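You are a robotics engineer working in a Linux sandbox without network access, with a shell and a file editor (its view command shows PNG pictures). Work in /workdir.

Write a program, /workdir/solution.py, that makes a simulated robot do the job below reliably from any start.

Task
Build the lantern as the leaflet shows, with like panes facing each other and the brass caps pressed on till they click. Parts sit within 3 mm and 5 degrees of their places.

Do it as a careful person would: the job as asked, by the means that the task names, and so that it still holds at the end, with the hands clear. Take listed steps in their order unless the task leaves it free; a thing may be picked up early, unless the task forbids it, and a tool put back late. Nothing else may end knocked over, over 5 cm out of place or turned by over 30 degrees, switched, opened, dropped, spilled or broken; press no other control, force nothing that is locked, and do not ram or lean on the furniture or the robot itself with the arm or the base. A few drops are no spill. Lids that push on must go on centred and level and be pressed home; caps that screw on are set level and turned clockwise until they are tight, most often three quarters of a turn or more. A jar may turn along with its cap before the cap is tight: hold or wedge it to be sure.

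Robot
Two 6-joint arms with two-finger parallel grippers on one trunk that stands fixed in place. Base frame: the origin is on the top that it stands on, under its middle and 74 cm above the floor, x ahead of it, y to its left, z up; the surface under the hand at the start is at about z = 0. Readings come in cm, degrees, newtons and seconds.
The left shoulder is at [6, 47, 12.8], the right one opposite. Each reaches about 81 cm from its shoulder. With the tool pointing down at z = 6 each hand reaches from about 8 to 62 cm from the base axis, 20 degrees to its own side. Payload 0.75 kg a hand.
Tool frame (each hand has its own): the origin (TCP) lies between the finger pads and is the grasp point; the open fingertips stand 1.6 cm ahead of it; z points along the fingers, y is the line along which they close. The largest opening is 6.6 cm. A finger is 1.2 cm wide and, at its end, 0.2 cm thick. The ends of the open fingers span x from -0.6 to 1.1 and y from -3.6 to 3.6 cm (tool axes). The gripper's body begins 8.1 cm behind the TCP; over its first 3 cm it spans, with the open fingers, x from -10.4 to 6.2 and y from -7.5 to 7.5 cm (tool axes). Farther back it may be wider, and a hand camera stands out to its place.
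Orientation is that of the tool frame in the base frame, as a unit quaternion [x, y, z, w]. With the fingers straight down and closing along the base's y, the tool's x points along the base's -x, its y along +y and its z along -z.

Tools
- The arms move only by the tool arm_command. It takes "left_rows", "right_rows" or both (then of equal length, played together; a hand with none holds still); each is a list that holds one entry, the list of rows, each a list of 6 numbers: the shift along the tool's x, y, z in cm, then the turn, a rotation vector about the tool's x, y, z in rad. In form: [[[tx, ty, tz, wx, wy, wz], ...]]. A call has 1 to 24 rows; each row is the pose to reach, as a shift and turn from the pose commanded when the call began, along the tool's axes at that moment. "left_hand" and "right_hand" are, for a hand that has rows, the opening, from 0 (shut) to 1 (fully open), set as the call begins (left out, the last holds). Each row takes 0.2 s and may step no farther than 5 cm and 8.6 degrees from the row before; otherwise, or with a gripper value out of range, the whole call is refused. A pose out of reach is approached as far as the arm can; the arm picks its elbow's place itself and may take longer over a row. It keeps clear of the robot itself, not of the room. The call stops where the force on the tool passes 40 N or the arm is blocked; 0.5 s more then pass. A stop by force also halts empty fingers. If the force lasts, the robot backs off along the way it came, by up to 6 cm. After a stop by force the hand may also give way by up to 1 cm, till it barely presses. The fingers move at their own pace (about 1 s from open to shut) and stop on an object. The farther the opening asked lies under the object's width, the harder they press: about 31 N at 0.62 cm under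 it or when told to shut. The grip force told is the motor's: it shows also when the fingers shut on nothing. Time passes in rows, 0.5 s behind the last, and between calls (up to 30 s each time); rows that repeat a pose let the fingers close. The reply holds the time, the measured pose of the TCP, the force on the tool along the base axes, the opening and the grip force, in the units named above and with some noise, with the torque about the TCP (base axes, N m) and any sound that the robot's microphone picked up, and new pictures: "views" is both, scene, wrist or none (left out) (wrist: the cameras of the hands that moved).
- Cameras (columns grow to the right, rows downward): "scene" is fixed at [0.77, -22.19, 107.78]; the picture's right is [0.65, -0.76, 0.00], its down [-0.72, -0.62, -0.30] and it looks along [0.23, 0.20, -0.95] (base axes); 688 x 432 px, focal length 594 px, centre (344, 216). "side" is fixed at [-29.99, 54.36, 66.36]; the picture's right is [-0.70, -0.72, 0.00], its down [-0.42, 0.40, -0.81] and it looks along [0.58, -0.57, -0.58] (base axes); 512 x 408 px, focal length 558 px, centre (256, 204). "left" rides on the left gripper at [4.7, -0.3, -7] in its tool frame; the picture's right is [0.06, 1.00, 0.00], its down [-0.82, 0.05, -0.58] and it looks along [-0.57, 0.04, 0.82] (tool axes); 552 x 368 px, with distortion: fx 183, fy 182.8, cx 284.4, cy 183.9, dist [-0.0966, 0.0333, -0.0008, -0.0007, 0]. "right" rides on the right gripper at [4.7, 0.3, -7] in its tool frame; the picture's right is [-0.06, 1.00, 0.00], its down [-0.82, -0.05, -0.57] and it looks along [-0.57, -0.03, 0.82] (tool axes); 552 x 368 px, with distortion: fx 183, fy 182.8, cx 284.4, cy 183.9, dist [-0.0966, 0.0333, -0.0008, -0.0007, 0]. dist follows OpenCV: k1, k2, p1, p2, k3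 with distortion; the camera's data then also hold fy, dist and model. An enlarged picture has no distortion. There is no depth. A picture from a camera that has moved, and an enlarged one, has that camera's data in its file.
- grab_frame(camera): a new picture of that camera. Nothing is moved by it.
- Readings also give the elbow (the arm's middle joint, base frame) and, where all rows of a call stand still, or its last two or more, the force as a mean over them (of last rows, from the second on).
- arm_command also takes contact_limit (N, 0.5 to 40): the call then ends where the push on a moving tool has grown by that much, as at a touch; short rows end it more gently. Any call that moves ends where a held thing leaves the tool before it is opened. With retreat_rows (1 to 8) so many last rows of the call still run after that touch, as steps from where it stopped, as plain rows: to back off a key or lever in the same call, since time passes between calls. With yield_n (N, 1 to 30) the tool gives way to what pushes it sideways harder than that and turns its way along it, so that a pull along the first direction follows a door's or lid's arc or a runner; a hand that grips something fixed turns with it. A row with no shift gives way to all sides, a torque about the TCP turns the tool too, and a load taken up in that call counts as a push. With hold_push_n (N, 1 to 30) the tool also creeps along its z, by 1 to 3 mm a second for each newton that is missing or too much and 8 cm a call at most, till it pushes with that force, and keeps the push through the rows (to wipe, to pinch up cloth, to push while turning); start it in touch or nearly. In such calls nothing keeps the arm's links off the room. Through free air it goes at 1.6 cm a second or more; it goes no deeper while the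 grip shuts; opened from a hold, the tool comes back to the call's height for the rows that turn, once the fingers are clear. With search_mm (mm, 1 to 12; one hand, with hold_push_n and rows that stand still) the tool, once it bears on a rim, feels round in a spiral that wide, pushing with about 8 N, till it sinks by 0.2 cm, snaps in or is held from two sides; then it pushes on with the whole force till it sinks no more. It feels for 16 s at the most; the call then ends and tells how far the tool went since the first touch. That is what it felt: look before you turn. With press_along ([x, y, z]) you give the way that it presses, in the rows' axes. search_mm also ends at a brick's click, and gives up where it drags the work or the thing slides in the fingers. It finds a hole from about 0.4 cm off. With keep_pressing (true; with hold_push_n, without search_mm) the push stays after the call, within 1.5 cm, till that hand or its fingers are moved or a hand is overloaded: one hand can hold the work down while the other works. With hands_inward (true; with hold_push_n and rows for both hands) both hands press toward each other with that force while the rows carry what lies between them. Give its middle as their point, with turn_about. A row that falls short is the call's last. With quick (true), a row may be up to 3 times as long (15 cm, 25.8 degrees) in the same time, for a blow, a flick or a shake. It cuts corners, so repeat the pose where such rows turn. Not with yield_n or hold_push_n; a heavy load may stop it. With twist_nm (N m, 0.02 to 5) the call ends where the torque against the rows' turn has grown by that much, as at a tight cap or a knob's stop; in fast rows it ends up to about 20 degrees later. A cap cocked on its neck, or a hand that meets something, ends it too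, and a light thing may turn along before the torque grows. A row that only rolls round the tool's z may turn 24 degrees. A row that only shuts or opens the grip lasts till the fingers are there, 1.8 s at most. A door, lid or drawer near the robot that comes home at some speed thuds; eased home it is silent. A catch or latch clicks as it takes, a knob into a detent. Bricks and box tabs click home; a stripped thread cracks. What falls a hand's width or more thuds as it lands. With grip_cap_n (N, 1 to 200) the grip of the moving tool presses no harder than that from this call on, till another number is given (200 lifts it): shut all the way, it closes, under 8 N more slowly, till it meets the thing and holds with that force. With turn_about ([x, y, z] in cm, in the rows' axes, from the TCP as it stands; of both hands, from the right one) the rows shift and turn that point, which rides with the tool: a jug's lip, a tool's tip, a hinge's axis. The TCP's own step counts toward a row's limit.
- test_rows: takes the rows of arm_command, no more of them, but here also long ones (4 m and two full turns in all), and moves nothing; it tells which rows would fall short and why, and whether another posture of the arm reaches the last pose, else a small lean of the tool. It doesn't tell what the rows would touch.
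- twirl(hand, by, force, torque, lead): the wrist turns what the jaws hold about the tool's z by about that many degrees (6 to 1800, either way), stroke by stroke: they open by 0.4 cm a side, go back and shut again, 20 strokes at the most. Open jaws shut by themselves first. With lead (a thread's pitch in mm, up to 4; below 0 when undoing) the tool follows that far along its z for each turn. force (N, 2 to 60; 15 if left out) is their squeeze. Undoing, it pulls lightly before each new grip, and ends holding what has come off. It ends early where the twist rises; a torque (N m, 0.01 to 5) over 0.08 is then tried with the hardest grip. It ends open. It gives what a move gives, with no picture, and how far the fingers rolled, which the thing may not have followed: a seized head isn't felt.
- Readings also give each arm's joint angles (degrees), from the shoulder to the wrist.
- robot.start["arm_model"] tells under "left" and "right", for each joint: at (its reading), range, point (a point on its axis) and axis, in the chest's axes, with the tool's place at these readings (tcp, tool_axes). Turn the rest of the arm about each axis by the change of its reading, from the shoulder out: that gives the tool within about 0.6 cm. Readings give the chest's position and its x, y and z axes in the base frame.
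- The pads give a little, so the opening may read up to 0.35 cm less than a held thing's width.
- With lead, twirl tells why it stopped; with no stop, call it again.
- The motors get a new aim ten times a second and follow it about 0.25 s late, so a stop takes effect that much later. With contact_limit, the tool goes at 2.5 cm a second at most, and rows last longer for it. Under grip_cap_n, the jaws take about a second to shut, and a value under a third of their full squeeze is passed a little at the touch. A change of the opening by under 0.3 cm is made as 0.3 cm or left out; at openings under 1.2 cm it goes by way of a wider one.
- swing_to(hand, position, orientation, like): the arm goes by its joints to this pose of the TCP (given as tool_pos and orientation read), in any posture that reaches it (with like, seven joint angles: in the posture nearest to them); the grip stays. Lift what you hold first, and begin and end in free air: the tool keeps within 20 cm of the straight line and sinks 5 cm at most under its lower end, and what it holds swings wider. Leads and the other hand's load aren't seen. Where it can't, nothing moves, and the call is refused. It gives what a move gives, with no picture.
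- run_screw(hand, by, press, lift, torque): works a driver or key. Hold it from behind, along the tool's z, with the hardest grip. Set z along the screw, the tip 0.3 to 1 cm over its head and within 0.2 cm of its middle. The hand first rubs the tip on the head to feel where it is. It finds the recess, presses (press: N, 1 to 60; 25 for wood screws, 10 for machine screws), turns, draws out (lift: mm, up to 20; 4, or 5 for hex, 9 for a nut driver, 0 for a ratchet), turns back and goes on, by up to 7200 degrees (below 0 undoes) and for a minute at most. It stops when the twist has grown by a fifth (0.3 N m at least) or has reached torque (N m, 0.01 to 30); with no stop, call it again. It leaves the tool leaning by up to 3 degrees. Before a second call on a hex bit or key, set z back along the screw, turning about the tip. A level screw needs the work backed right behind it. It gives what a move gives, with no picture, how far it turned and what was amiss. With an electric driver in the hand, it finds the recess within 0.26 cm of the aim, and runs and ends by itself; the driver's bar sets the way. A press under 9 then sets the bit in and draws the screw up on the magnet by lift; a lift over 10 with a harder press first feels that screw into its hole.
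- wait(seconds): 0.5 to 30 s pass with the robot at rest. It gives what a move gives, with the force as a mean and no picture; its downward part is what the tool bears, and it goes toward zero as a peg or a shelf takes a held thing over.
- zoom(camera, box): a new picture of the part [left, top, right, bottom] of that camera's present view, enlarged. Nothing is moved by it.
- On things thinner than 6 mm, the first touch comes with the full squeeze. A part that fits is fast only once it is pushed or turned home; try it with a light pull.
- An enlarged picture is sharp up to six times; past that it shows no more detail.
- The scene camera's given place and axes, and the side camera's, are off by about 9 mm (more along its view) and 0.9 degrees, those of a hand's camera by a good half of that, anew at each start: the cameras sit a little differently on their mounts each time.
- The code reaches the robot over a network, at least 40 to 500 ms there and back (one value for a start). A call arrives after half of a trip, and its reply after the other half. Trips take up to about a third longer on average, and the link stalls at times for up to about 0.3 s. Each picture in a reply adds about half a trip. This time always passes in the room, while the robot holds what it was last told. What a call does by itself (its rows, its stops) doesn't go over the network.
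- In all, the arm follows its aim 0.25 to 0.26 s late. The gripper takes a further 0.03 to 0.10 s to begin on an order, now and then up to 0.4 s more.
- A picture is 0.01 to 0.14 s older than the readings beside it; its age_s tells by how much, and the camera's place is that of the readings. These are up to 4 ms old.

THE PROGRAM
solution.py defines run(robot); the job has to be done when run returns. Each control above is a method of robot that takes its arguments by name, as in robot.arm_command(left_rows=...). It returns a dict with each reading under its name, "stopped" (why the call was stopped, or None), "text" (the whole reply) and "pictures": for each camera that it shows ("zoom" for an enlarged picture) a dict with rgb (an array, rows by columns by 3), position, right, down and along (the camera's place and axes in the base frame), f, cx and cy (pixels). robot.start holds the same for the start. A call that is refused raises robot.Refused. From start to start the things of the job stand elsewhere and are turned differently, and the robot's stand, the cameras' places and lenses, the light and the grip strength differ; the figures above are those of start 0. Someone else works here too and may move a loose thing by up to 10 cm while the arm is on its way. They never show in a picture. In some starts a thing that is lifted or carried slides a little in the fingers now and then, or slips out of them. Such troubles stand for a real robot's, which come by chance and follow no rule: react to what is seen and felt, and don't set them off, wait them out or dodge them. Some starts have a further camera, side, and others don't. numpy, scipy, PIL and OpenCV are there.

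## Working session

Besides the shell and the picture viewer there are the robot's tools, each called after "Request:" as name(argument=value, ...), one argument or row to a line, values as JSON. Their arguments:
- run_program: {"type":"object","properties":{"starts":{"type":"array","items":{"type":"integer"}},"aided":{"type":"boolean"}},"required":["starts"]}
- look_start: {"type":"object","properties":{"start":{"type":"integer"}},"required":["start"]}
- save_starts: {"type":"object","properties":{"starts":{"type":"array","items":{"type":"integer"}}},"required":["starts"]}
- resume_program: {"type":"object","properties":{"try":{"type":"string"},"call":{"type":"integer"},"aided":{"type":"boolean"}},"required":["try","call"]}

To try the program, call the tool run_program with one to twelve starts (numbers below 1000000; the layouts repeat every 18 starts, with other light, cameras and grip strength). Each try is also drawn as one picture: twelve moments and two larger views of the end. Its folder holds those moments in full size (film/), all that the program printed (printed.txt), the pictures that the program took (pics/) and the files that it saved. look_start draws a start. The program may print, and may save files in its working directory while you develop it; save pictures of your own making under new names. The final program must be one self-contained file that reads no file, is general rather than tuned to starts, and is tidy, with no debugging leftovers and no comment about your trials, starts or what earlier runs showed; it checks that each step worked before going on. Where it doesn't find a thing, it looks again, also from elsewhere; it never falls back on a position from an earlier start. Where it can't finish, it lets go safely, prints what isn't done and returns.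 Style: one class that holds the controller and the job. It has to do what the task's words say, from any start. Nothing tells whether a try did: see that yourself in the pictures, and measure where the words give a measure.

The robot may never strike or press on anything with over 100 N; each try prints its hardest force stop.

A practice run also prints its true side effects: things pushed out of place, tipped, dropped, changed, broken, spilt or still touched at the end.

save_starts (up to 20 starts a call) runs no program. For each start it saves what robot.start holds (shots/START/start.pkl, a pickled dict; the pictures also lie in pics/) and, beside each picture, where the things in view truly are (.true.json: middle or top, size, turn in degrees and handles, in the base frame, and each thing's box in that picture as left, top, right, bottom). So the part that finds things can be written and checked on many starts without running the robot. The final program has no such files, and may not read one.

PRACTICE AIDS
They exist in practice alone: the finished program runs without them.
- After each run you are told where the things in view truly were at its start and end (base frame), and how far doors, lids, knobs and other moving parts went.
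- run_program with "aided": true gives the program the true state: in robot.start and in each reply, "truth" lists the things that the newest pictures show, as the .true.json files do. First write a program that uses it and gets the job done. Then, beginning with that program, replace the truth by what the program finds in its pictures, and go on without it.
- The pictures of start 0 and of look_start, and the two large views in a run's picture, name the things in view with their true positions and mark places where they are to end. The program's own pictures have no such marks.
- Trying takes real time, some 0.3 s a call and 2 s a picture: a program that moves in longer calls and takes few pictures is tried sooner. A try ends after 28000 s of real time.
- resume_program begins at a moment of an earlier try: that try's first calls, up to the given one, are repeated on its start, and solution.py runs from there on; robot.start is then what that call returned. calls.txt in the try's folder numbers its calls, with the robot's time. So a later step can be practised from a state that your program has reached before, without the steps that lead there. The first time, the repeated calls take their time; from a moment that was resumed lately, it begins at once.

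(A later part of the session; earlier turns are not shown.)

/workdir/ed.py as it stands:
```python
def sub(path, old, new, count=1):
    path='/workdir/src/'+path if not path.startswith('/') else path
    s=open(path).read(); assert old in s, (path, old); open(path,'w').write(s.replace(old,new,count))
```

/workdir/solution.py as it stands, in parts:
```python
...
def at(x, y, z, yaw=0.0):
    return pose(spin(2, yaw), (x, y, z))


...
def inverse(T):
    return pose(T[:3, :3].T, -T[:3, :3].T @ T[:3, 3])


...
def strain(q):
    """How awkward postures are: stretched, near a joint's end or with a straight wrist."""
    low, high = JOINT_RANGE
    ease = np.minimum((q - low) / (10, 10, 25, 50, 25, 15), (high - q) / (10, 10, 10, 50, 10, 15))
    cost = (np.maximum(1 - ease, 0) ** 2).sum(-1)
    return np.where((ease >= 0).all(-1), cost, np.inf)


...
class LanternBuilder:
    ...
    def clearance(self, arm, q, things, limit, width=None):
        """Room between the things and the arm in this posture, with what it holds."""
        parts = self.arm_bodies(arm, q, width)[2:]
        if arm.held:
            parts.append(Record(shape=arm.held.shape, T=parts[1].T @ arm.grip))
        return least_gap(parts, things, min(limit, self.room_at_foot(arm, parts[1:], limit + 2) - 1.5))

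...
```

```bash
cd /workdir; cat src/f_looking.py src/g_finding.py src/y_run.py
```

```text
    # ------------------------------------------------------------ looking

    def add(self, kind, T):
        self.bodies.append(new_part(kind, T))
        return self.bodies[-1]

    def all_of(self, kind):
        return [b for b in self.bodies if b.kind == kind]

    def without(self, *parts):
        return [b for b in self.bodies if not any(b is part for part in parts)]

    def eye_jacobian(self, arm, q):
        """The camera's poses in these postures, and how they change with the calibration."""
        count = len(arm.calibration)
        T = self.eye(arm, q[:, None], arm.calibration + np.vstack([np.zeros(count), 1e-3 * np.eye(count)]))
        steps = offset(T[:, 1:].reshape(-1, 4, 4), np.repeat(T[:, 0], count, 0))
        return T[:, 0], steps.reshape(len(q), count, 6).transpose(0, 2, 1) * 1e3

    def camera(self, name, q=None):
        """The pose of a camera and its covariance."""
        if name not in HANDS:
            return self.cameras[name].T, self.cameras[name].covariance
        arm = self.arms[HANDS.index(name)]
        (T,), (J,) = self.eye_jacobian(arm, (arm.q if q is None else q)[None])
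        return T, J @ arm.doubt @ J.T + spread(0.08, 0.15)

    def look(self, name, points=None, most=6.0):
        """A picture, enlarged up to `most` times so that it just holds the points."""
        lens = self.lenses[name]
        size = np.array(lens["rgb"].shape[1::-1], float)
        middle, factor = size / 2, 1.0
        if points is not None:
            local = apply(inverse(self.camera(name)[0]), points)
            uv = np.clip(local[:, :2] / np.maximum(local[:, 2:], 0.1), -1.6, 1.6)
            k1, k2 = lens["dist"][:2] if "dist" in lens else (0, 0)
            r2 = (uv * uv).sum(1, keepdims=True)
            uv = np.clip(uv * (1 + k1 * r2 + k2 * r2 * r2) * lens["f"] + (lens["cx"], lens["cy"]), 0, size)
            middle = (uv.min(0) + uv.max(0)) / 2
            factor = np.clip((size / (np.ptp(uv, axis=0) + 8)).min(), 1, most)
        half = size / factor / 2
        middle = np.clip(middle, half, size - half)
        reply = self.robot.zoom(camera=name, box=np.r_[middle - half, middle + half].round().astype(int).tolist())
        return self.view_of(name, reply["pictures"]["zoom"])

    def view_of(self, name, picture):
        q = self.arms[HANDS.index(name)].q if name in HANDS else None
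        view = make_view(picture, *self.camera(name, q))
        view.name, view.q, view.prior = name, q, view.T
        for arm in self.arms:
            if arm.name == name:
                view.riders = [Record(shape=b.shape, T=inverse(view.T) @ b.T) for b in self.arm_bodies(arm)]
            else:
                view.blockers += self.arm_bodies(arm)
        return view

    def scenery(self):
        return [b for b in self.bodies if b.kind not in ("robot", "table")]

    def edge_groups(self, views, bodies, step):
        """The visible edges of the bodies, as `search_edges` takes them."""
        groups = []
        for view in views:
            found = [edge_geometry(view, b.T, *visible_edges(view, b, self.without(b) + [b], step, -20)) for b in bodies]
            groups.append((view, np.vstack([f[0] for f in found]), np.vstack([f[2] for f in found])))
        return groups

    def register(self, view):
        """Finds a camera that may be well off its expected pose. Tells whether the kit was found."""
        landmarks = [b for b in self.bodies if b.kind in ("board", "base", "frame", "post", "pane")]
        view.blockers += [b for b in self.bodies if not any(b is m for m in landmarks + view.blockers)]
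        points, shades = shade_chart()
        shown = in_picture(view, points, -50) & ~hidden(view.T[:3, 3], points, landmarks + view.blockers)
        best = Record(match=-1)
        for _ in range(3):
            view.T = view.prior
            covariance = view.covariance
            if np.trace(covariance[:3, :3]) > 0.6 ** 2 and shown.sum() > 40:
                step = search_shades(view, points[shown], shades[shown], view.T[:3, 3], covariance, self.rng)
                view.T, covariance = nudged_against(view.T, step), spread(0.5, 0.8)
            step = search_edges(self.edge_groups([view], landmarks, 14), view.T[:3, 3], covariance, self.rng)
            view.T = nudged_against(view.T, step)
            adjust([view], landmarks, [], (6, 4, 3, 2, 1.5, 1.2, 1.2))
            if view.match > best.match:
                best = Record(T=view.T, match=view.match, count=view.count, fitted=view.fitted)
            if view.match > 0.55:
                break
        vars(view).update(vars(best))
        bare = points[(shades == 1) & in_picture(view, points)]
        column, row = project(view, bare[~unseen(view, bare, self.bodies)]).astype(int).T
        if len(row) > 30:
            self.board_colours.setdefault(view.name, []).append(np.median(colour_terms(view.rgb[row, column]), 0))
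        return view.match > 0.5 and view.count > 200

    def learn(self, view):
        """Improves a camera's calibration from a picture in which the kit was found well."""
        if view.match < 0.35 or view.count < 100:
            return
        if view.name not in HANDS:
            self.cameras[view.name] = Record(T=view.T, covariance=view.fitted + spread(0.1, 0.06))
            return
        arm = self.arms[HANDS.index(view.name)]
        arm.sightings.append((view.q, view.T, np.linalg.inv(4 * view.fitted + spread(0.05, 0.1))))
        q, seen, weights = map(np.array, zip(*arm.sightings))
        for _ in range(3):
            T, J = self.eye_jacobian(arm, q)
            miss = offset(seen, T)
            surprise = np.einsum("ni,nij,nj->n", miss, weights, miss)
            W = weights / (1 + surprise / (20 + 2 * np.median(surprise)))[:, None, None]
            arm.doubt = np.linalg.inv(np.diag(CALIBRATION_PRIOR ** -2.0) + (J.transpose(0, 2, 1) @ W @ J).sum(0))
            arm.calibration = arm.calibration + arm.doubt @ (np.einsum("nia,nij,nj->a", J, W, miss)
                                                             - arm.calibration / CALIBRATION_PRIOR ** 2)

    def find_board(self):
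        """Finds the board in the first pictures and from then on keeps all places in its frame."""
        self.add("board", np.eye(4))
        self.base = self.add("base", at(0, 0, MAT_TOP))
        self.frame = self.add("frame", FRAME_REST)
        for kind, rack in (("post", POST_RACK), ("pane", PANE_RACK)):
            for T in rack:
                self.add(kind, T)
        pictures = {name: p for name, p in self.lenses.items() if name not in HANDS}
        best = None
        for x, y, yaw in itertools.product((28, 38), (-10, 0), (0,)):
            self.robot_pose = inverse(at(x, y, 0, yaw))
            self.cameras["scene"] = Record(T=self.robot_pose @ camera_pose(pictures["scene"]),
                                           covariance=spread(0.8, 0.7))
            view = self.view_of("scene", pictures["scene"])
            points, shades = shade_chart()
            shown = ~hidden(view.T[:3, 3], points, self.bodies + view.blockers)
            guess = inverse(nudged(np.eye(4), search_shades(view, points[shown], shades[shown], np.zeros(3),
                                                            spread((5, 5, 0), (0, 0, 8)), self.rng)))
            self.robot_pose = guess @ self.robot_pose
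            self.cameras["scene"].T = guess @ view.T
            view = self.view_of("scene", pictures["scene"])
            self.register(view)
            if best is None or view.match > best.view.match:
                best = Record(view=view, robot_pose=self.robot_pose)
            if view.match > 0.55:
                break
        self.robot_pose = best.robot_pose
        self.learn(best.view)
        views = [best.view]
        for name in pictures.keys() - {"scene"}:
            self.cameras[name] = Record(T=self.robot_pose @ camera_pose(pictures[name]), covariance=spread(1.2, 0.8))
            view = self.view_of(name, pictures[name])
            if self.register(view):
                self.learn(view)
                views.append(view)
            else:
                del self.cameras[name]
        self.bodies += [Record(kind="robot", shape=FIXED_ROBOT, T=self.robot_pose),
                        Record(kind="table", shape=TABLE, T=np.eye(4))]
        self.leaflet = self.add("leaflet", at(18.5, 0, 0))
        self.measure(views, [(self.leaflet, spread((2.5, 3.5, 0.05), (0.05, 0.5, 4)))])

    def measure(self, views, doubts):
        """Fits the cameras and some bodies, given with their covariances, to the pictures."""
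        for view in views:
            view.blockers += [b for b in self.bodies if b.kind in ("robot", "table")]
        for body, covariance in doubts:
            body.prior, body.covariance = body.T, covariance
        for body, covariance in doubts:
            if np.trace(covariance[:3, :3]) > 0.2 ** 2:
                groups = self.edge_groups(views, [body], 7)
                body.T = nudged(body.T, search_edges(groups, body.T[:3, 3], covariance, self.rng))
        adjust(views, self.scenery(), [body for body, _ in doubts])

    def viewpoints(self, arm, target, distances, slants):
        """Postures that show the target clear of the fingers, slanted by these angles from above."""
        mount = pose(spin(0, -20)) @ inverse(arm.mount @ small_poses(arm.calibration[14:]))
        T = np.array([pose(leaning(azimuth, slant, 90 + roll), target) @ at(0, 0, -distance) @ mount
                      for azimuth in range(0, 360, 20) for slant in slants for distance in distances
                      for roll in range(0, 360, 30)])
        q = self.solve(arm, T)
        return q[strain(q) < 1]

    def survey(self, arm, target):
        """Looks at a place from the posture that tells most about the arm's calibration."""
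        options = self.viewpoints(arm, np.r_[target, BOARD_TOP], (33, 38), (10, 25, 40))
        _, J = self.eye_jacobian(arm, options)
        gain = np.linalg.slogdet(J @ arm.doubt @ J.transpose(0, 2, 1) + spread(0.1, 0.2))[1]
        margin = 3.5 if len(arm.sightings) > 1 else 6.0
        things = self.bodies
        for q in options[np.argsort(3 * strain(options) + abs(options - arm.q).max(1) / 60 - gain)]:
            if self.clearance(arm, q, things, margin) >= margin and self.travel(arm, q, margin, FULL_OPENING):
                view = self.look(arm.name)
                if self.register(view):
                    self.learn(view)
                return [view]
        return []

    def calibrate(self, arm):
        """Lets a hand look over its side of the board till its pictures agree with its joints."""
        views = []
        places = [(x, -arm.side * y) for x, y in ((0, 3), (0, 12), (-12, 8), (2, 28), (8, 3), (-3, 0))]
        for turn, place in enumerate(places * 3):
            views += self.survey(arm, place)
            if turn >= len(places) - 1:
                priors = [self.camera(arm.name, view.q) for view in views]
                arm.sightings = []
                for view, (T, covariance) in zip(views, priors):
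                    view.prior, view.covariance = T, covariance + spread(0.15, 0.25)
                    if self.register(view) and np.linalg.norm(offset(view.T, T)[:3]) < 1:
                        self.learn(view)
                if len(arm.sightings) >= 5:
                    break
        self.travel(arm, HOME)
        return views if len(arm.sightings) >= 5 else []


    # ------------------------------------------------------------ finding parts

    def tint_map(self, view, tint):
        return tinted(view, tint, np.median(self.board_colours.get(view.name) or self.board_colours["scene"], 0))

    def tint_share(self, part, views, tint=None):
        """The share of the part's telling points that show its tint."""
        points, found = apply(part.T, LOOKS[part.kind].points), [[]]
        for view in views if tint or part.tint else ():
            shown = in_picture(view, points) & ~unseen(view, points, self.without(part))
            column, row = project(view, points[shown]).astype(int).T
            found.append(self.tint_map(view, tint or part.tint)[row, column])
        found = np.concatenate(found)
        return found.sum() / (len(found) + 1)

    def overviews(self):
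        """Fresh pictures of the table: from the fixed cameras first, then from hands that go round it."""
        for arm in self.arms:
            self.travel(arm, HOME, opening=FULL_OPENING)
        fields = [np.array(list(itertools.product((-30, 25), (y - 17, y + 17), (2,)))) for y in (-38, -8, 22)]
        views = [self.look(name, field) for name in self.cameras for field in fields]
        for view in views:
            self.measure([view], [])
        yield views
        for places in (((11, 0), (-14, 5), (15, 26), (-12, 30)), ((0, 0), (0, 14), (5, 42), (-22, 18), (-24, -6))):
            views = []
            for arm in self.arms:
                for x, y in places:
                    views += self.survey(arm, (x, -arm.side * y))
                self.travel(arm, HOME)
            yield views

    def traces(self, part, views):
        """Places where the part's tint shows and nothing that is known explains it, the clearest first."""
        corner, cell, areas = np.array([-40.0, -70.0]), 0.5, np.zeros((150, 260), np.float32)
        height = 3.0 if part.kind in ("candle", "lid") else 1.0
        colourful = [b for b in self.bodies if b.kind not in FLOORS]
        for view in views:
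            uv = 2 * np.argwhere(self.tint_map(view, part.tint)[::2, ::2])[:, ::-1]
            stride = len(uv) // 4000 + 1
            rays = np.c_[(uv[::stride] - view.centre) / view.f, np.ones(len(uv[::stride]))] @ view.T[:3, :3].T
            rays = rays[unit(rays)[:, 2] < -0.45]
            rays = rays[~hidden(view.T[:3, 3], view.T[:3, 3] - rays * view.T[2, 3] / rays[:, 2:], colourful, 0.5)]
            seen = np.zeros_like(areas)
            for level in {BOARD_TOP / 2, 3.6, self.frame.T[2, 3] + FRAME_HEIGHT if self.frame.placed else 3.6}:
                depth = (level + height - view.T[2, 3]) / rays[:, 2]
                points = view.T[:3, 3] + depth[:, None] * rays
                index = np.floor((points[:, :2] - corner) / cell).astype(int)
                keep = np.flatnonzero((depth > 5) & ((index >= 0) & (index < areas.shape)).all(1))
                keep = keep[abs(floor_under(points[keep], self.bodies) - level) < 1]
                keep = keep[~unseen(view, points[keep], self.bodies)]
                np.add.at(seen, tuple(index[keep].T), stride * (2 * depth[keep] / view.f) ** 2)
            areas += cv2.GaussianBlur(np.minimum(seen, 0.5), (0, 0), 3 if part.kind in ("candle", "pane") else 1.5)
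        places = []
        while len(places) < 5 and areas.max() > 0.025:
            i, j = np.unravel_index(areas.argmax(), areas.shape)
            places.append(corner + (np.array([i, j]) + 0.5) * cell)
            cv2.circle(areas, (int(j), int(i)), 6, 0, -1)
        return places

    def silhouettes(self, pane, views, place):
        """The poses near a place in which a pane best covers what shows of its tint."""
        others, charts = [b for b in self.without(pane) if b.kind not in ("table", "board", "robot")], []
        for view in views:
            found = self.tint_map(view, pane.tint)[2::4, 2::4]
            uv = 4 * np.argwhere(found | True)[:, ::-1] + 2
            rays = np.c_[(uv - view.centre) / view.f, np.ones(len(uv))] @ view.T[:3, :3].T
            far = view.T[:3, 3] + rays * (view.T[2, 3] - 0.5) / np.maximum(-rays[:, 2:], 0.2)
            chart = np.where(found.ravel(), 1, 0.7 * (unseen(view, far, others) - 1))
            chart[hidden(view.T[:3, 3], far, [b for b in others if b.tint == pane.tint], 0.3)] = 0
            charts.append((view, chart.reshape(found.shape) * ((view.T[:3, 3] - (*place, 5)) ** 2).sum()))
        starts = [pose(spin(2, heading) @ spin(0, tilt), (*place, 5)) @ at(0, 0, -PANE_HEIGHT / 2)
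                  for heading in SQUARE for tilt in (30, 90)]
        for doubt in (spread(2.5, 25), spread(0.6, 6)):
            fits = sorted((search_silhouette(charts, T, doubt, self.rng) for T in starts), key=lambda fit: -fit[1])
            starts = [T @ flip(turn) for T, _ in fits[:3] for turn in (0, 90)]
        return [T if T[2, 2] > 0 else T @ flip(180) for T, _ in fits[:4]]

    def outlines(self, part, views):
        """For a part without a tint of its own: the place near its last one where its edges fit best."""
        last = part.T
        guesses = [T for step in itertools.product((-8, -4, 0, 4, 8), repeat=2)
                   for T in self.resting(part, last[:2, 3] + step)[:1]]
        self.likeliest(part, views, guesses, spread((2, 2, 0.4), (2, 2, 25)))
        found, part.T = part.T, last
        return [found]

    def resting(self, part, place):
        """The poses in which a part may lie with its telling points at the place."""
        looks, poses = LOOKS[part.kind], []
        floors = [b for b in self.bodies if b.kind in FLOORS]
        for tilt in looks.tilts:
            for heading in range(0, 360 if tilt or part.kind not in ROUND else 1, 30):
                R = spin(2, heading) @ spin(0, tilt)
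                T = pose(R, np.r_[place, 40] - R @ looks.points.mean(0))
                points = apply(T, part.shape.points)
                levels = np.percentile(floor_under(points, floors), (15, 85), method="nearest")
                poses += [shifted(T, (level - points[:, 2].min()) * UP) for level in levels[int(np.ptp(levels) < 0.5):]]
                if part.kind == "post" and np.ptp(levels) >= 0.5:
                    poses[-2:] = [let_down(part.shape, poses[-1], floors)]
        return poses

    def likeliest(self, part, views, guesses, doubt):
        """Gives the part the pose that fits best, starting from each guess. Tells how well it fits."""
        steady = [Record(**{**vars(view), "prior": view.T, "covariance": view.fitted,
                            "blockers": view.blockers + self.without(part)}) for view in views]
        results = []
        for T in guesses:
            part.T = part.prior = T
            part.covariance = about(doubt, -T[:3, :3] @ LOOKS[part.kind].points.mean(0))
            part.T = nudged(T, search_edges(self.edge_groups(views, [part], 7), T[:3, 3], part.covariance, self.rng))
            for view, original in zip(steady, views):
                view.T = original.T
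            adjust(steady, [part], [part], (3, 2, 1.5, 1.2))
            gap = least_gap([part], self.without(part), 2.0)
            seated = any(np.linalg.norm((part.T - seat)[:3, 3]) < 0.6 for seat in part.haunts)
            afloat = 0 if seated else max(gap - 0.3, -gap - (0.9 if part.kind == "pane" else 0.3), 0)
            results.append((part.match * min(part.count / 30, 1) + 0.3 * (self.tint_share(part, views) - afloat), part.T))
        score, part.T = max(results, key=lambda result: result[0])
        return score

    def find_grooves(self, post, views):
        """Of a post's four turns about its axis, gives it the one whose grooves the pictures show."""
        def evidence(T):
            self.likeliest(post, views, [T], spread(0.02, 0.3))
            print("   grooves %.2f %d %.1f" % (post.match, post.count, (post.match - 0.3) * post.count), T[:3, 0])  #D
            return (post.match - 0.3) * post.count

        post.T = max([post.T @ at(0, 0, 0, yaw) for yaw in SQUARE], key=evidence)

    def examine(self, part, guesses, doubt, bar, again=True):
        """Looks from two sides for the part in one of these poses. Tells whether it fits better than the bar."""
        points = np.vstack([apply(T, part.shape.points[::len(part.shape.points) // 12]) for T in guesses])
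        middle, margin = points.mean(0), 4.0 if part.kind == "pane" else 1.5
        frame = np.array(list(itertools.product(*zip(points.min(0) - margin, points.max(0) + margin))))
        sights = (points + middle) / 2
        views = self.pictures_of(sights, frame, self.cameras)
        self.bodies.append(part)
        part.T = guesses[0]
        for arm in sorted(self.arms, key=lambda arm: arm.side * middle[1]) * 2:
            if sum(view.name in HANDS for view in views) == 0 or len(views) < 2:
                if self.post_hand(arm, sights, views[-1].T[:3, 3] if views else middle, (30, 42, 55), without=part):
                    views.append(self.look(arm.name, frame + 2 * np.sign(frame - middle)))
        self.bodies = self.without(part)
        if not views:
            return False
        self.measure(views, [])
        if part.kind == "pane":
            guesses, doubt = guesses + self.silhouettes(part, views, middle[:2]), spread(0.7, 7)
        self.bodies.append(part)
        self.likeliest(part, views, guesses, doubt)
        score = self.likeliest(part, views, [part.T], spread(0.15, 4))
        framed = np.mean([in_picture(view, apply(part.T, part.shape.points)).mean() for view in views]) > 0.9
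        again = again and (not framed or part.kind == "post" and len(guesses) > 1)
        part.lost = again or score < (bar if part.tint else 0.45)
        if part.lost:
            self.bodies = self.without(part)
        elif part.kind == "post":
            self.find_grooves(part, views)
        return not part.lost or again and score > 0.35 and self.examine(part, [part.T], doubt, bar, False)

    def search(self, part, guesses=(), views=()):
        """Looks for a part where it is likely to be, then all over the table. Tells whether it was found."""
        self.bodies = self.without(part)
        if any(self.examine(part, [T], spread((0.3, 0.3, 0.2), 3), 0.65) for T in guesses):
            return True
        for pictures, bar in zip(itertools.chain([views], self.overviews()), (0.65, 0.6, 0.5, 0.45)):
            if part.kind == "pane":
                trials = (self.silhouettes(part, pictures, place)[:1] for place in self.traces(part, pictures))
            elif part.tint:
                trials = (self.resting(part, place) for place in self.traces(part, pictures))
            else:
                trials = [self.outlines(part, pictures)] if pictures else []
            if any(self.examine(part, poses, spread((0.6, 0.6, 0.3), (7, 7, 12)), bar) for poses in trials):
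                return True
        return False



def run(robot):
    LanternBuilder(robot).build()
```

```bash
cd /workdir; cat > /tmp/e.py <<'E'
from ed import sub
sub('f_looking.py','''        for x, y, yaw in itertools.product((28, 38), (-10, 0), (0,)):
            self.robot_pose = inverse(at(x, y, 0, yaw))''','''        for x, y in itertools.product((28, 38), (-10, 0)):
            self.robot_pose = inverse(at(x, y, 0))''')
sub('f_looking.py','''        things = self.bodies
        for q in options[np.argsort(3 * strain(options) + abs(options - arm.q).max(1) / 60 - gain)]:
            if self.clearance(arm, q, things, margin)''','''        for q in options[np.argsort(3 * strain(options) + abs(options - arm.q).max(1) / 60 - gain)]:
            if self.clearance(arm, q, self.bodies, margin)''')
E
PYTHONPATH=. python3 /tmp/e.py; ./build.sh final; awk 'length>120{print FILENAME":"FNR": "length": "$0}' solution.py; python3 -m pyflakes solution.py 2>&1 | head; grep -n "^$" solution.py | awk -F: '{if($1==p+1)c++; else c=0; if(c>=2)print "3 blank at",$1; p=$1}'; cat src/c_edges.py
```

```text
1986 solution.py
solution.py:303: 131:     "candle": Record(tint="white", points=np.vstack([ring(r, z, sides=8) for r in (0.8, 1.4) for z in (2.2, 3.6)]), tilts=(0, 90)),
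solution.py:304: 128:     "post": Record(tint="brass", points=np.vstack([ring(0.2, POST_HEIGHT + z, sides=4) for z in (0.5, 1.0, 1.5)]), tilts=(90,)),
solution.py:305: 127:     "pane": Record(tint=None, points=np.array(list(itertools.product((-3, -1, 1, 3), (0,), (1.7, 4, 6.4, 8.7)))), tilts=(90,)),
solution.py:321: 123:     for (x0, x1, y0, y1), top, value in (((-14.5, 14.5, -40, 40), BOARD_TOP, 1.0), ((-9.5, 9.5, -9.5, 9.5), MAT_TOP, 0.15),
solution.py:506: 122:         a, b = [x - (x * weight).sum(1, keepdims=True) for x in (blurred[6 if scatter > 0.2 else 2][row, column], shades)]
solution.py:673: 122:     height = (link_poses(side, q[..., None, :] + np.vstack([np.zeros(6), 0.01 * np.eye(6)]))[3] @ np.r_[point, 1])[..., 2]
solution.py:955: 121:         return self.go_through(arm, stops or self.route(arm, goal, margin) or self.route(arm, goal, margin / 2), opening)
solution.py:1033: 121:             found = [edge_geometry(view, b.T, *visible_edges(view, b, self.without(b) + [b], step, -20)) for b in bodies]
solution.py:1297: 122:             results.append((part.match * min(part.count / 30, 1) + 0.3 * (self.tint_share(part, views) - afloat), part.T))
solution.py:1373: 130:                 G = pose(leaning(azimuth, lean, roll), point) @ at(0, 0, -handling.ahead - 0.6 * (fallen and part.kind == "post"))
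solution.py:1375: 127:                 cost = min(lean / 45, 1.4) ** 2 + 0.1 * np.hypot(*point[:2]) + 0.4 * abs(point[2] - FIRM_HOLD) * (point[2] > 5)
solution.py:1411: 129:             awkwardness[points[:, 2] < floor_under(points + 3 * UP, [b for b in things if b.kind in ("board", "base")])] = np.inf
solution.py:1432: 124:                 best = Record(cost=cost, arm=arm, start=start, grasp=grasps[g], skew=skews[g], goal=goals[k], lift=lifts[g])
solution.py:1603: 126:                 self.glide(arm, shifted(self.tool(arm), (site.sink + 0.9 - self.height_over(part, site)) * UP), touching=True)
solution.py:1635: 125:             if strain(self.solve(arm, tool)) < np.inf and self.crowding(arm, part, tool, 3, arm.width, things, 0.4) < np.inf:
solution.py:1721: 122:         """A snap may go unheard, so a cap on the frame is first tried with a light pull, which the frame would follow."""
solution.py:1914: 122:             self.bodies = [b for b in now if b.kind not in ("post", "pane", "frame")] + [new_part("lantern", self.base.T)]
python3.13: No module named pyflakes
# ---------------------------------------------------------------- edges in pictures

def make_view(picture, T, covariance):
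    """An undistorted picture with the pose of its camera and the covariance of that pose."""
    rgb = picture["rgb"]
    return Record(rgb=rgb, image=cv2.GaussianBlur(np.sqrt(rgb.astype(np.float32) + 4), (0, 0), 0.7),
                  f=picture["f"], centre=np.array([picture["cx"], picture["cy"]], float),
                  size=np.array(rgb.shape[1::-1]), T=T, covariance=covariance, maps={}, blockers=[], riders=[])


def camera_pose(picture):
    u, _, vt = np.linalg.svd(np.array([picture["right"], picture["down"], picture["along"]]).T)
    return pose(u @ vt, picture["position"])


def project(view, points):
    local = (points - view.T[:3, 3]) @ view.T[:3, :3]
    return local[..., :2] / np.maximum(local[..., 2:], 0.1) * view.f + view.centre


def in_picture(view, points, border=4):
    uv = project(view, points)
    ahead = (points - view.T[:3, 3]) @ view.T[:3, 2] > 1
    return ahead & ((uv > border) & (uv < view.size - border)).all(-1)


def unseen(view, points, bodies):
    """Which points are hidden by the bodies, by the view's own blockers or by what rides with its camera."""
    riders = [Record(shape=b.shape, T=view.T @ b.T) for b in view.riders]
    return hidden(view.T[:3, 3], points, bodies + view.blockers + riders)


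def visible_edges(view, body, bodies, step=6.0, border=4):
    """Points on the body's outline and sharp edges that the view shows, and the edges' directions.

    Both are in the body's frame, and the points lie about step pixels apart.
    """
    edges = body.shape.edges
    eye = apply(inverse(body.T), view.T[:3, 3])
    sight = eye - edges[:, :3]
    front, other = (sight * edges[:, 6:9]).sum(1) > 0, (sight * edges[:, 9:12]).sum(1) > 0
    edges = edges[(front != other) | (front & (edges[:, 12] > 0))]
    lengths = np.linalg.norm(edges[:, 3:6] - edges[:, :3], axis=1)
    points, index = along_edges(edges, np.ceil(lengths / 0.04).astype(int))
    directions = unit(edges[:, 3:6] - edges[:, :3])[index]
    world = apply(body.T, points)
    stride = project(view, world + 0.04 * directions @ body.T[:3, :3].T) - project(view, world)
    run = np.cumsum(np.linalg.norm(stride, axis=1) * in_picture(view, world, border)) // step
    keep = np.flatnonzero(np.diff(run, prepend=0) > 0)
    keep = keep[~unseen(view, world[keep], bodies)]
    return points[keep], directions[keep]


def edge_geometry(view, T, points, directions):
    """World points, their pixels, the edges' normals in the picture and how a shift moves them across."""
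    world = apply(T, points)
    uv = project(view, world)
    tangent = unit(project(view, world + 0.01 * directions @ T[:3, :3].T) - uv)
    normal = np.c_[-tangent[:, 1], tangent[:, 0]]
    depth = np.maximum((world - view.T[:3, 3]) @ view.T[:3, 2], 0.1)
    across = np.c_[normal * view.f, -(normal * (uv - view.centre)).sum(1)] / depth[:, None]
    return world, uv, normal, across @ view.T[:3, :3].T


def nearest_edge(view, uv, normal, reach):
    """Distance along the normal to the likeliest edge within about reach pixels, and its strength."""
    span = int(2 * reach + 2)
    across, along = np.arange(-span - 1, span + 2), np.arange(-2.0, 3.0)
    tangent = np.c_[normal[:, 1], -normal[:, 0]]
    grid = (uv[:, None, None] - 0.5 + across[:, None, None] * normal[:, None, None]
            + along[:, None] * tangent[:, None, None]).astype(np.float32).reshape(len(uv), -1, 2)
    colours = cv2.remap(view.image, grid[..., 0], grid[..., 1], cv2.INTER_LINEAR, borderMode=cv2.BORDER_REPLICATE)
    colours = colours.reshape(len(uv), len(across), len(along), 3).mean(2)
    slope = np.sqrt(((colours[:, 2:] - colours[:, :-2]) ** 2).mean(2)) / 2
    before, peak, after = slope[:, :-2], slope[:, 1:-1], slope[:, 2:]
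    distance = across[2:-2] + np.clip((before - after) / np.minimum(before - 2 * peak + after, -1e-6) / 2, -1, 1)
    strength = ((peak > before) & (peak >= after) & (peak > 0.06)) * peak / (peak + 0.25)
    best = np.arange(len(uv)), (strength * np.exp(-0.5 * (distance / reach) ** 2)).argmax(1)
    return distance[best], strength[best]


def colour_terms(rgb):
    """Logarithms of the green, and of the red and the blue as shares of the green."""
    logs = np.log(rgb.astype(np.float32) + 6)
    return logs[..., [1, 0, 2]] - logs[..., 1:2] * np.float32((0, 1, 1))


def tinted(view, tint, board_colour):
    """The pixels of a tint, judged against the colour that the board has in this camera."""
    if tint not in view.maps:
        light, red, blue = np.moveaxis(colour_terms(cv2.blur(view.rgb, (3, 3))) - board_colour, -1, 0)
        warm, reddish = blue < -0.28, red > 0.2 + 0.17 * np.minimum(-blue, 1)
        view.maps.update(brass=warm & ~reddish, orange=warm & reddish, teal=(red < -0.4) & (light > -2),
                         white=(blue > 0.1) & (red < -0.05) & (light > -0.15))
    return view.maps[tint]


def edge_maps(view, level):
    """Edge strength for eight directions of the normal, in the picture halved `level` times."""
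    if level not in view.maps:
        image = view.image
        for _ in range(level):
            image = cv2.resize(cv2.GaussianBlur(image, (3, 3), 0), None, fx=0.5, fy=0.5, interpolation=cv2.INTER_AREA)
        gx, gy = cv2.Sobel(image, -1, 1, 0, scale=1 / 8), cv2.Sobel(image, -1, 0, 1, scale=1 / 8)
        xx, xy, yy = [cv2.transform(a * b, np.full((1, 3), 1 / 3)) for a, b in ((gx, gx), (gx, gy), (gy, gy))]
        maps = []
        for a in np.arange(8) * np.pi / 8:
            c, s = float(np.cos(a)), float(np.sin(a))
            across = np.maximum(c * c * xx + 2 * c * s * xy + s * s * yy, 0)
            m = np.maximum(np.sqrt(across) - 1.5 * np.sqrt(np.maximum(xx + yy - across, 0)), 0)
            maps.append(cv2.GaussianBlur((255 * m / (m + 0.4)).astype(np.uint8), (3, 3), 0))
        view.maps[level] = np.array(maps)
    return view.maps[level]


def pixels_after(view, points, pivot, steps):
    """Where the points would show after each of the steps, which turn about the pivot."""
    R = view.T[:3, :3].T @ Rotation.from_rotvec(steps[:, 3:]).as_matrix()
    origin = (pivot + steps[:, :3] - view.T[:3, 3]) @ view.T[:3, :3]
    local = R.astype(np.float32) @ (points - pivot).T.astype(np.float32) + origin[:, :, None].astype(np.float32)
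    return local[:, :2] * (view.f / np.maximum(local[:, 2:], 0.1)) + view.centre[:, None].astype(np.float32)


def cells(image, uv):
    """Rows and columns for stacks of pixel places, and which of them lie in the image."""
    u, v = uv.astype(np.int32).transpose(1, 0, 2)
    inside = (u >= 0) & (u < image.shape[-1]) & (v >= 0) & (v < image.shape[-2])
    return v * inside, u * inside, inside


def breed(score, covariance, rng, tries=2000):
    """The best step by score(steps, scatter): steps are drawn, and the best scattered ever less."""
    values, vectors = np.linalg.eigh(covariance)
    root = vectors * np.sqrt(np.maximum(values, 0))
    draws = rng.normal(size=(tries, 6)) * rng.uniform(0.5, 1.5, (tries, 1))
    draws[0] = 0
    for scatter in (0.4, 0.25, 0.15, 0.08, 0.04, 0.0):
        total = score(draws @ root.T, scatter) * (1 - 0.005 * (draws ** 2).sum(1))
        best = draws[np.argsort(-total)[:40]]
        draws = np.vstack([best, np.repeat(best, 20, 0) + scatter * rng.normal(size=(800, 6))])
    return root @ best[0]


def search_edges(groups, pivot, covariance, rng):
    """The step that best lays edge points on edges. A group is a view, points and their normals."""
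    groups = [(view, points, np.round(np.arctan2(n[:, 1], n[:, 0]) * 8 / np.pi).astype(int) % 8)
              for view, points, n in groups if len(points)]
    if not groups:
        return np.zeros(6)
    sample = rng.multivariate_normal(np.zeros(6), covariance, 60)
    widths = [np.median(pixels_after(view, points, pivot, sample).std(0).max(0)) for view, points, _ in groups]

    def score(steps, scatter):
        total = np.zeros(len(steps))
        for (view, points, direction), width in zip(groups, widths):
            level = int(np.clip(np.round(np.log2(0.4 * scatter * width + 1e-3)), 0, 3))
            maps = edge_maps(view, level)
            row, column, inside = cells(maps, pixels_after(view, points, pivot, steps) / 2 ** level)
            total += np.where(inside, maps[direction, row, column], 15).sum(1)
        return total

    return breed(score, covariance, rng)


def search_shades(view, points, shades, pivot, covariance, rng):
    """The step that best makes the picture's brightness at the points follow their expected shades."""
    grey = view.image[..., :2].mean(2)
    blurred = {size: cv2.GaussianBlur(grey, (0, 0), size) for size in (2, 6)}
    uv = np.stack(np.meshgrid(*[np.arange(4, n + 8, 8) for n in view.size]), -1)
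    rays = np.c_[(uv.reshape(-1, 2) - view.centre) / view.f, np.ones(uv.size // 2)]
    covered = hidden(np.zeros(3), 20 * rays, view.riders).reshape(uv.shape[:2])
    covered = cv2.dilate(covered.astype(np.uint8), np.ones((3, 3), np.uint8)) > 0

    def score(steps, scatter):
        row, column, inside = cells(grey, pixels_after(view, points, pivot, steps))
        inside &= ~covered[row // 8, column // 8]
        weight = inside.astype(np.float32) / np.maximum(inside.sum(1, keepdims=True), 1)
        a, b = [x - (x * weight).sum(1, keepdims=True) for x in (blurred[6 if scatter > 0.2 else 2][row, column], shades)]
        agreement = (a * b * weight).sum(1) / np.sqrt((a * a * weight).sum(1) * (b * b * weight).sum(1) + 1e-6)
        return np.maximum(agreement, 0) * inside.mean(1) ** 0.25

    return breed(score, covariance, rng, 3000)


def search_silhouette(charts, T, covariance, rng):
    """The pose near T in which a pane best covers its charts: views with how much each cell speaks for it."""
    points = apply(T, [(x, 0.25 * (-1) ** (i + k), z) for i, x in enumerate(np.linspace(-3.8, 3.8, 7))
                       for k, z in enumerate(np.linspace(0.55, PANE_HEIGHT - 0.55, 8))])
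    middle = points.mean(0)

    def score(steps, scatter):
        normals, total = Rotation.from_rotvec(steps[:, 3:]).apply(T[:3, 1]), 1
        for view, chart in charts:
            row, column, inside = cells(chart, pixels_after(view, points, middle, steps) / 4)
            sights = middle + steps[:, :3] - view.T[:3, 3]
            area = (abs((normals * unit(sights)).sum(1)) + 0.1) / ((sights ** 2).sum(1) + 100)
            total += (chart[row, column] * inside).mean(1) * area
        return np.maximum(total, 0)

    step = breed(score, covariance, rng)
    return nudged_about(T, step, middle), score(step[None], 0)[0]


def adjust(views, bodies, free, reaches=(4, 3, 2, 1.5, 1.2)):
    """Fits the views' poses and those of the free bodies together to the edges in the pictures.

    Each of them has a pose T to start from and a prior with a covariance. They get their new T and
    its covariance `fitted`; each body gets the share of its edges that were found, and their number.
    """
    movers = views + free
    block = {id(m): slice(6 * k, 6 * k + 6) for k, m in enumerate(movers)}
    prior = np.zeros((6 * len(movers),) * 2)
    for m in movers:
        prior[block[id(m)], block[id(m)]] = np.linalg.inv(m.covariance + spread(1e-3, 1e-3))
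    for turn, reach in enumerate(reaches):
        if turn in (0, 2):
            seen = [(v, b, *visible_edges(v, b, bodies)) for v in views for b in bodies]
            seen = [entry for entry in seen if len(entry[2])]
        terms = []
        for view, body, points, directions in seen:
            world, uv, normal, across = edge_geometry(view, body.T, points, directions)
            J = np.zeros((len(uv), len(prior)))
            for m, sign in ((view, -1), (body, 1)):
                if id(m) in block:
                    J[:, block[id(m)]] = sign * np.c_[across, np.cross(world - m.T[:3, 3], across)]
            slack = np.hypot(0.6, 0.03 * np.linalg.norm(across, axis=1))
            terms.append((J, *nearest_edge(view, uv, normal, reach), slack))
        H, step = prior, np.zeros(len(prior))
        if terms:
            J, distance, strength, slack = [np.concatenate(column) for column in zip(*terms)]
            pull = prior @ np.concatenate([offset(m.prior, m.T) for m in movers])
            for _ in range(4):
                weight = 0.3 * strength / slack ** 2 / (1 + ((distance - J @ step) / (reach * slack)) ** 2) ** 2
                H = prior + J.T @ (J * weight[:, None])
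                step = np.linalg.solve(H, pull + J.T @ (weight * distance))
        for m in movers:
            m.T = nudged(m.T, step[block[id(m)]])
    fitted = np.linalg.inv(H)
    for m in movers:
        m.fitted = fitted[block[id(m)], block[id(m)]]
    for m in views + bodies:
        found = [strength * (abs(distance - J @ step) < 1.5 * slack)
                 for (J, distance, strength, slack), (v, b, _, _) in zip(terms, seen) if m is v or m is b]
        m.count = sum(map(len, found))
        m.match = sum(f.sum() for f in found) / max(m.count, 1)
```

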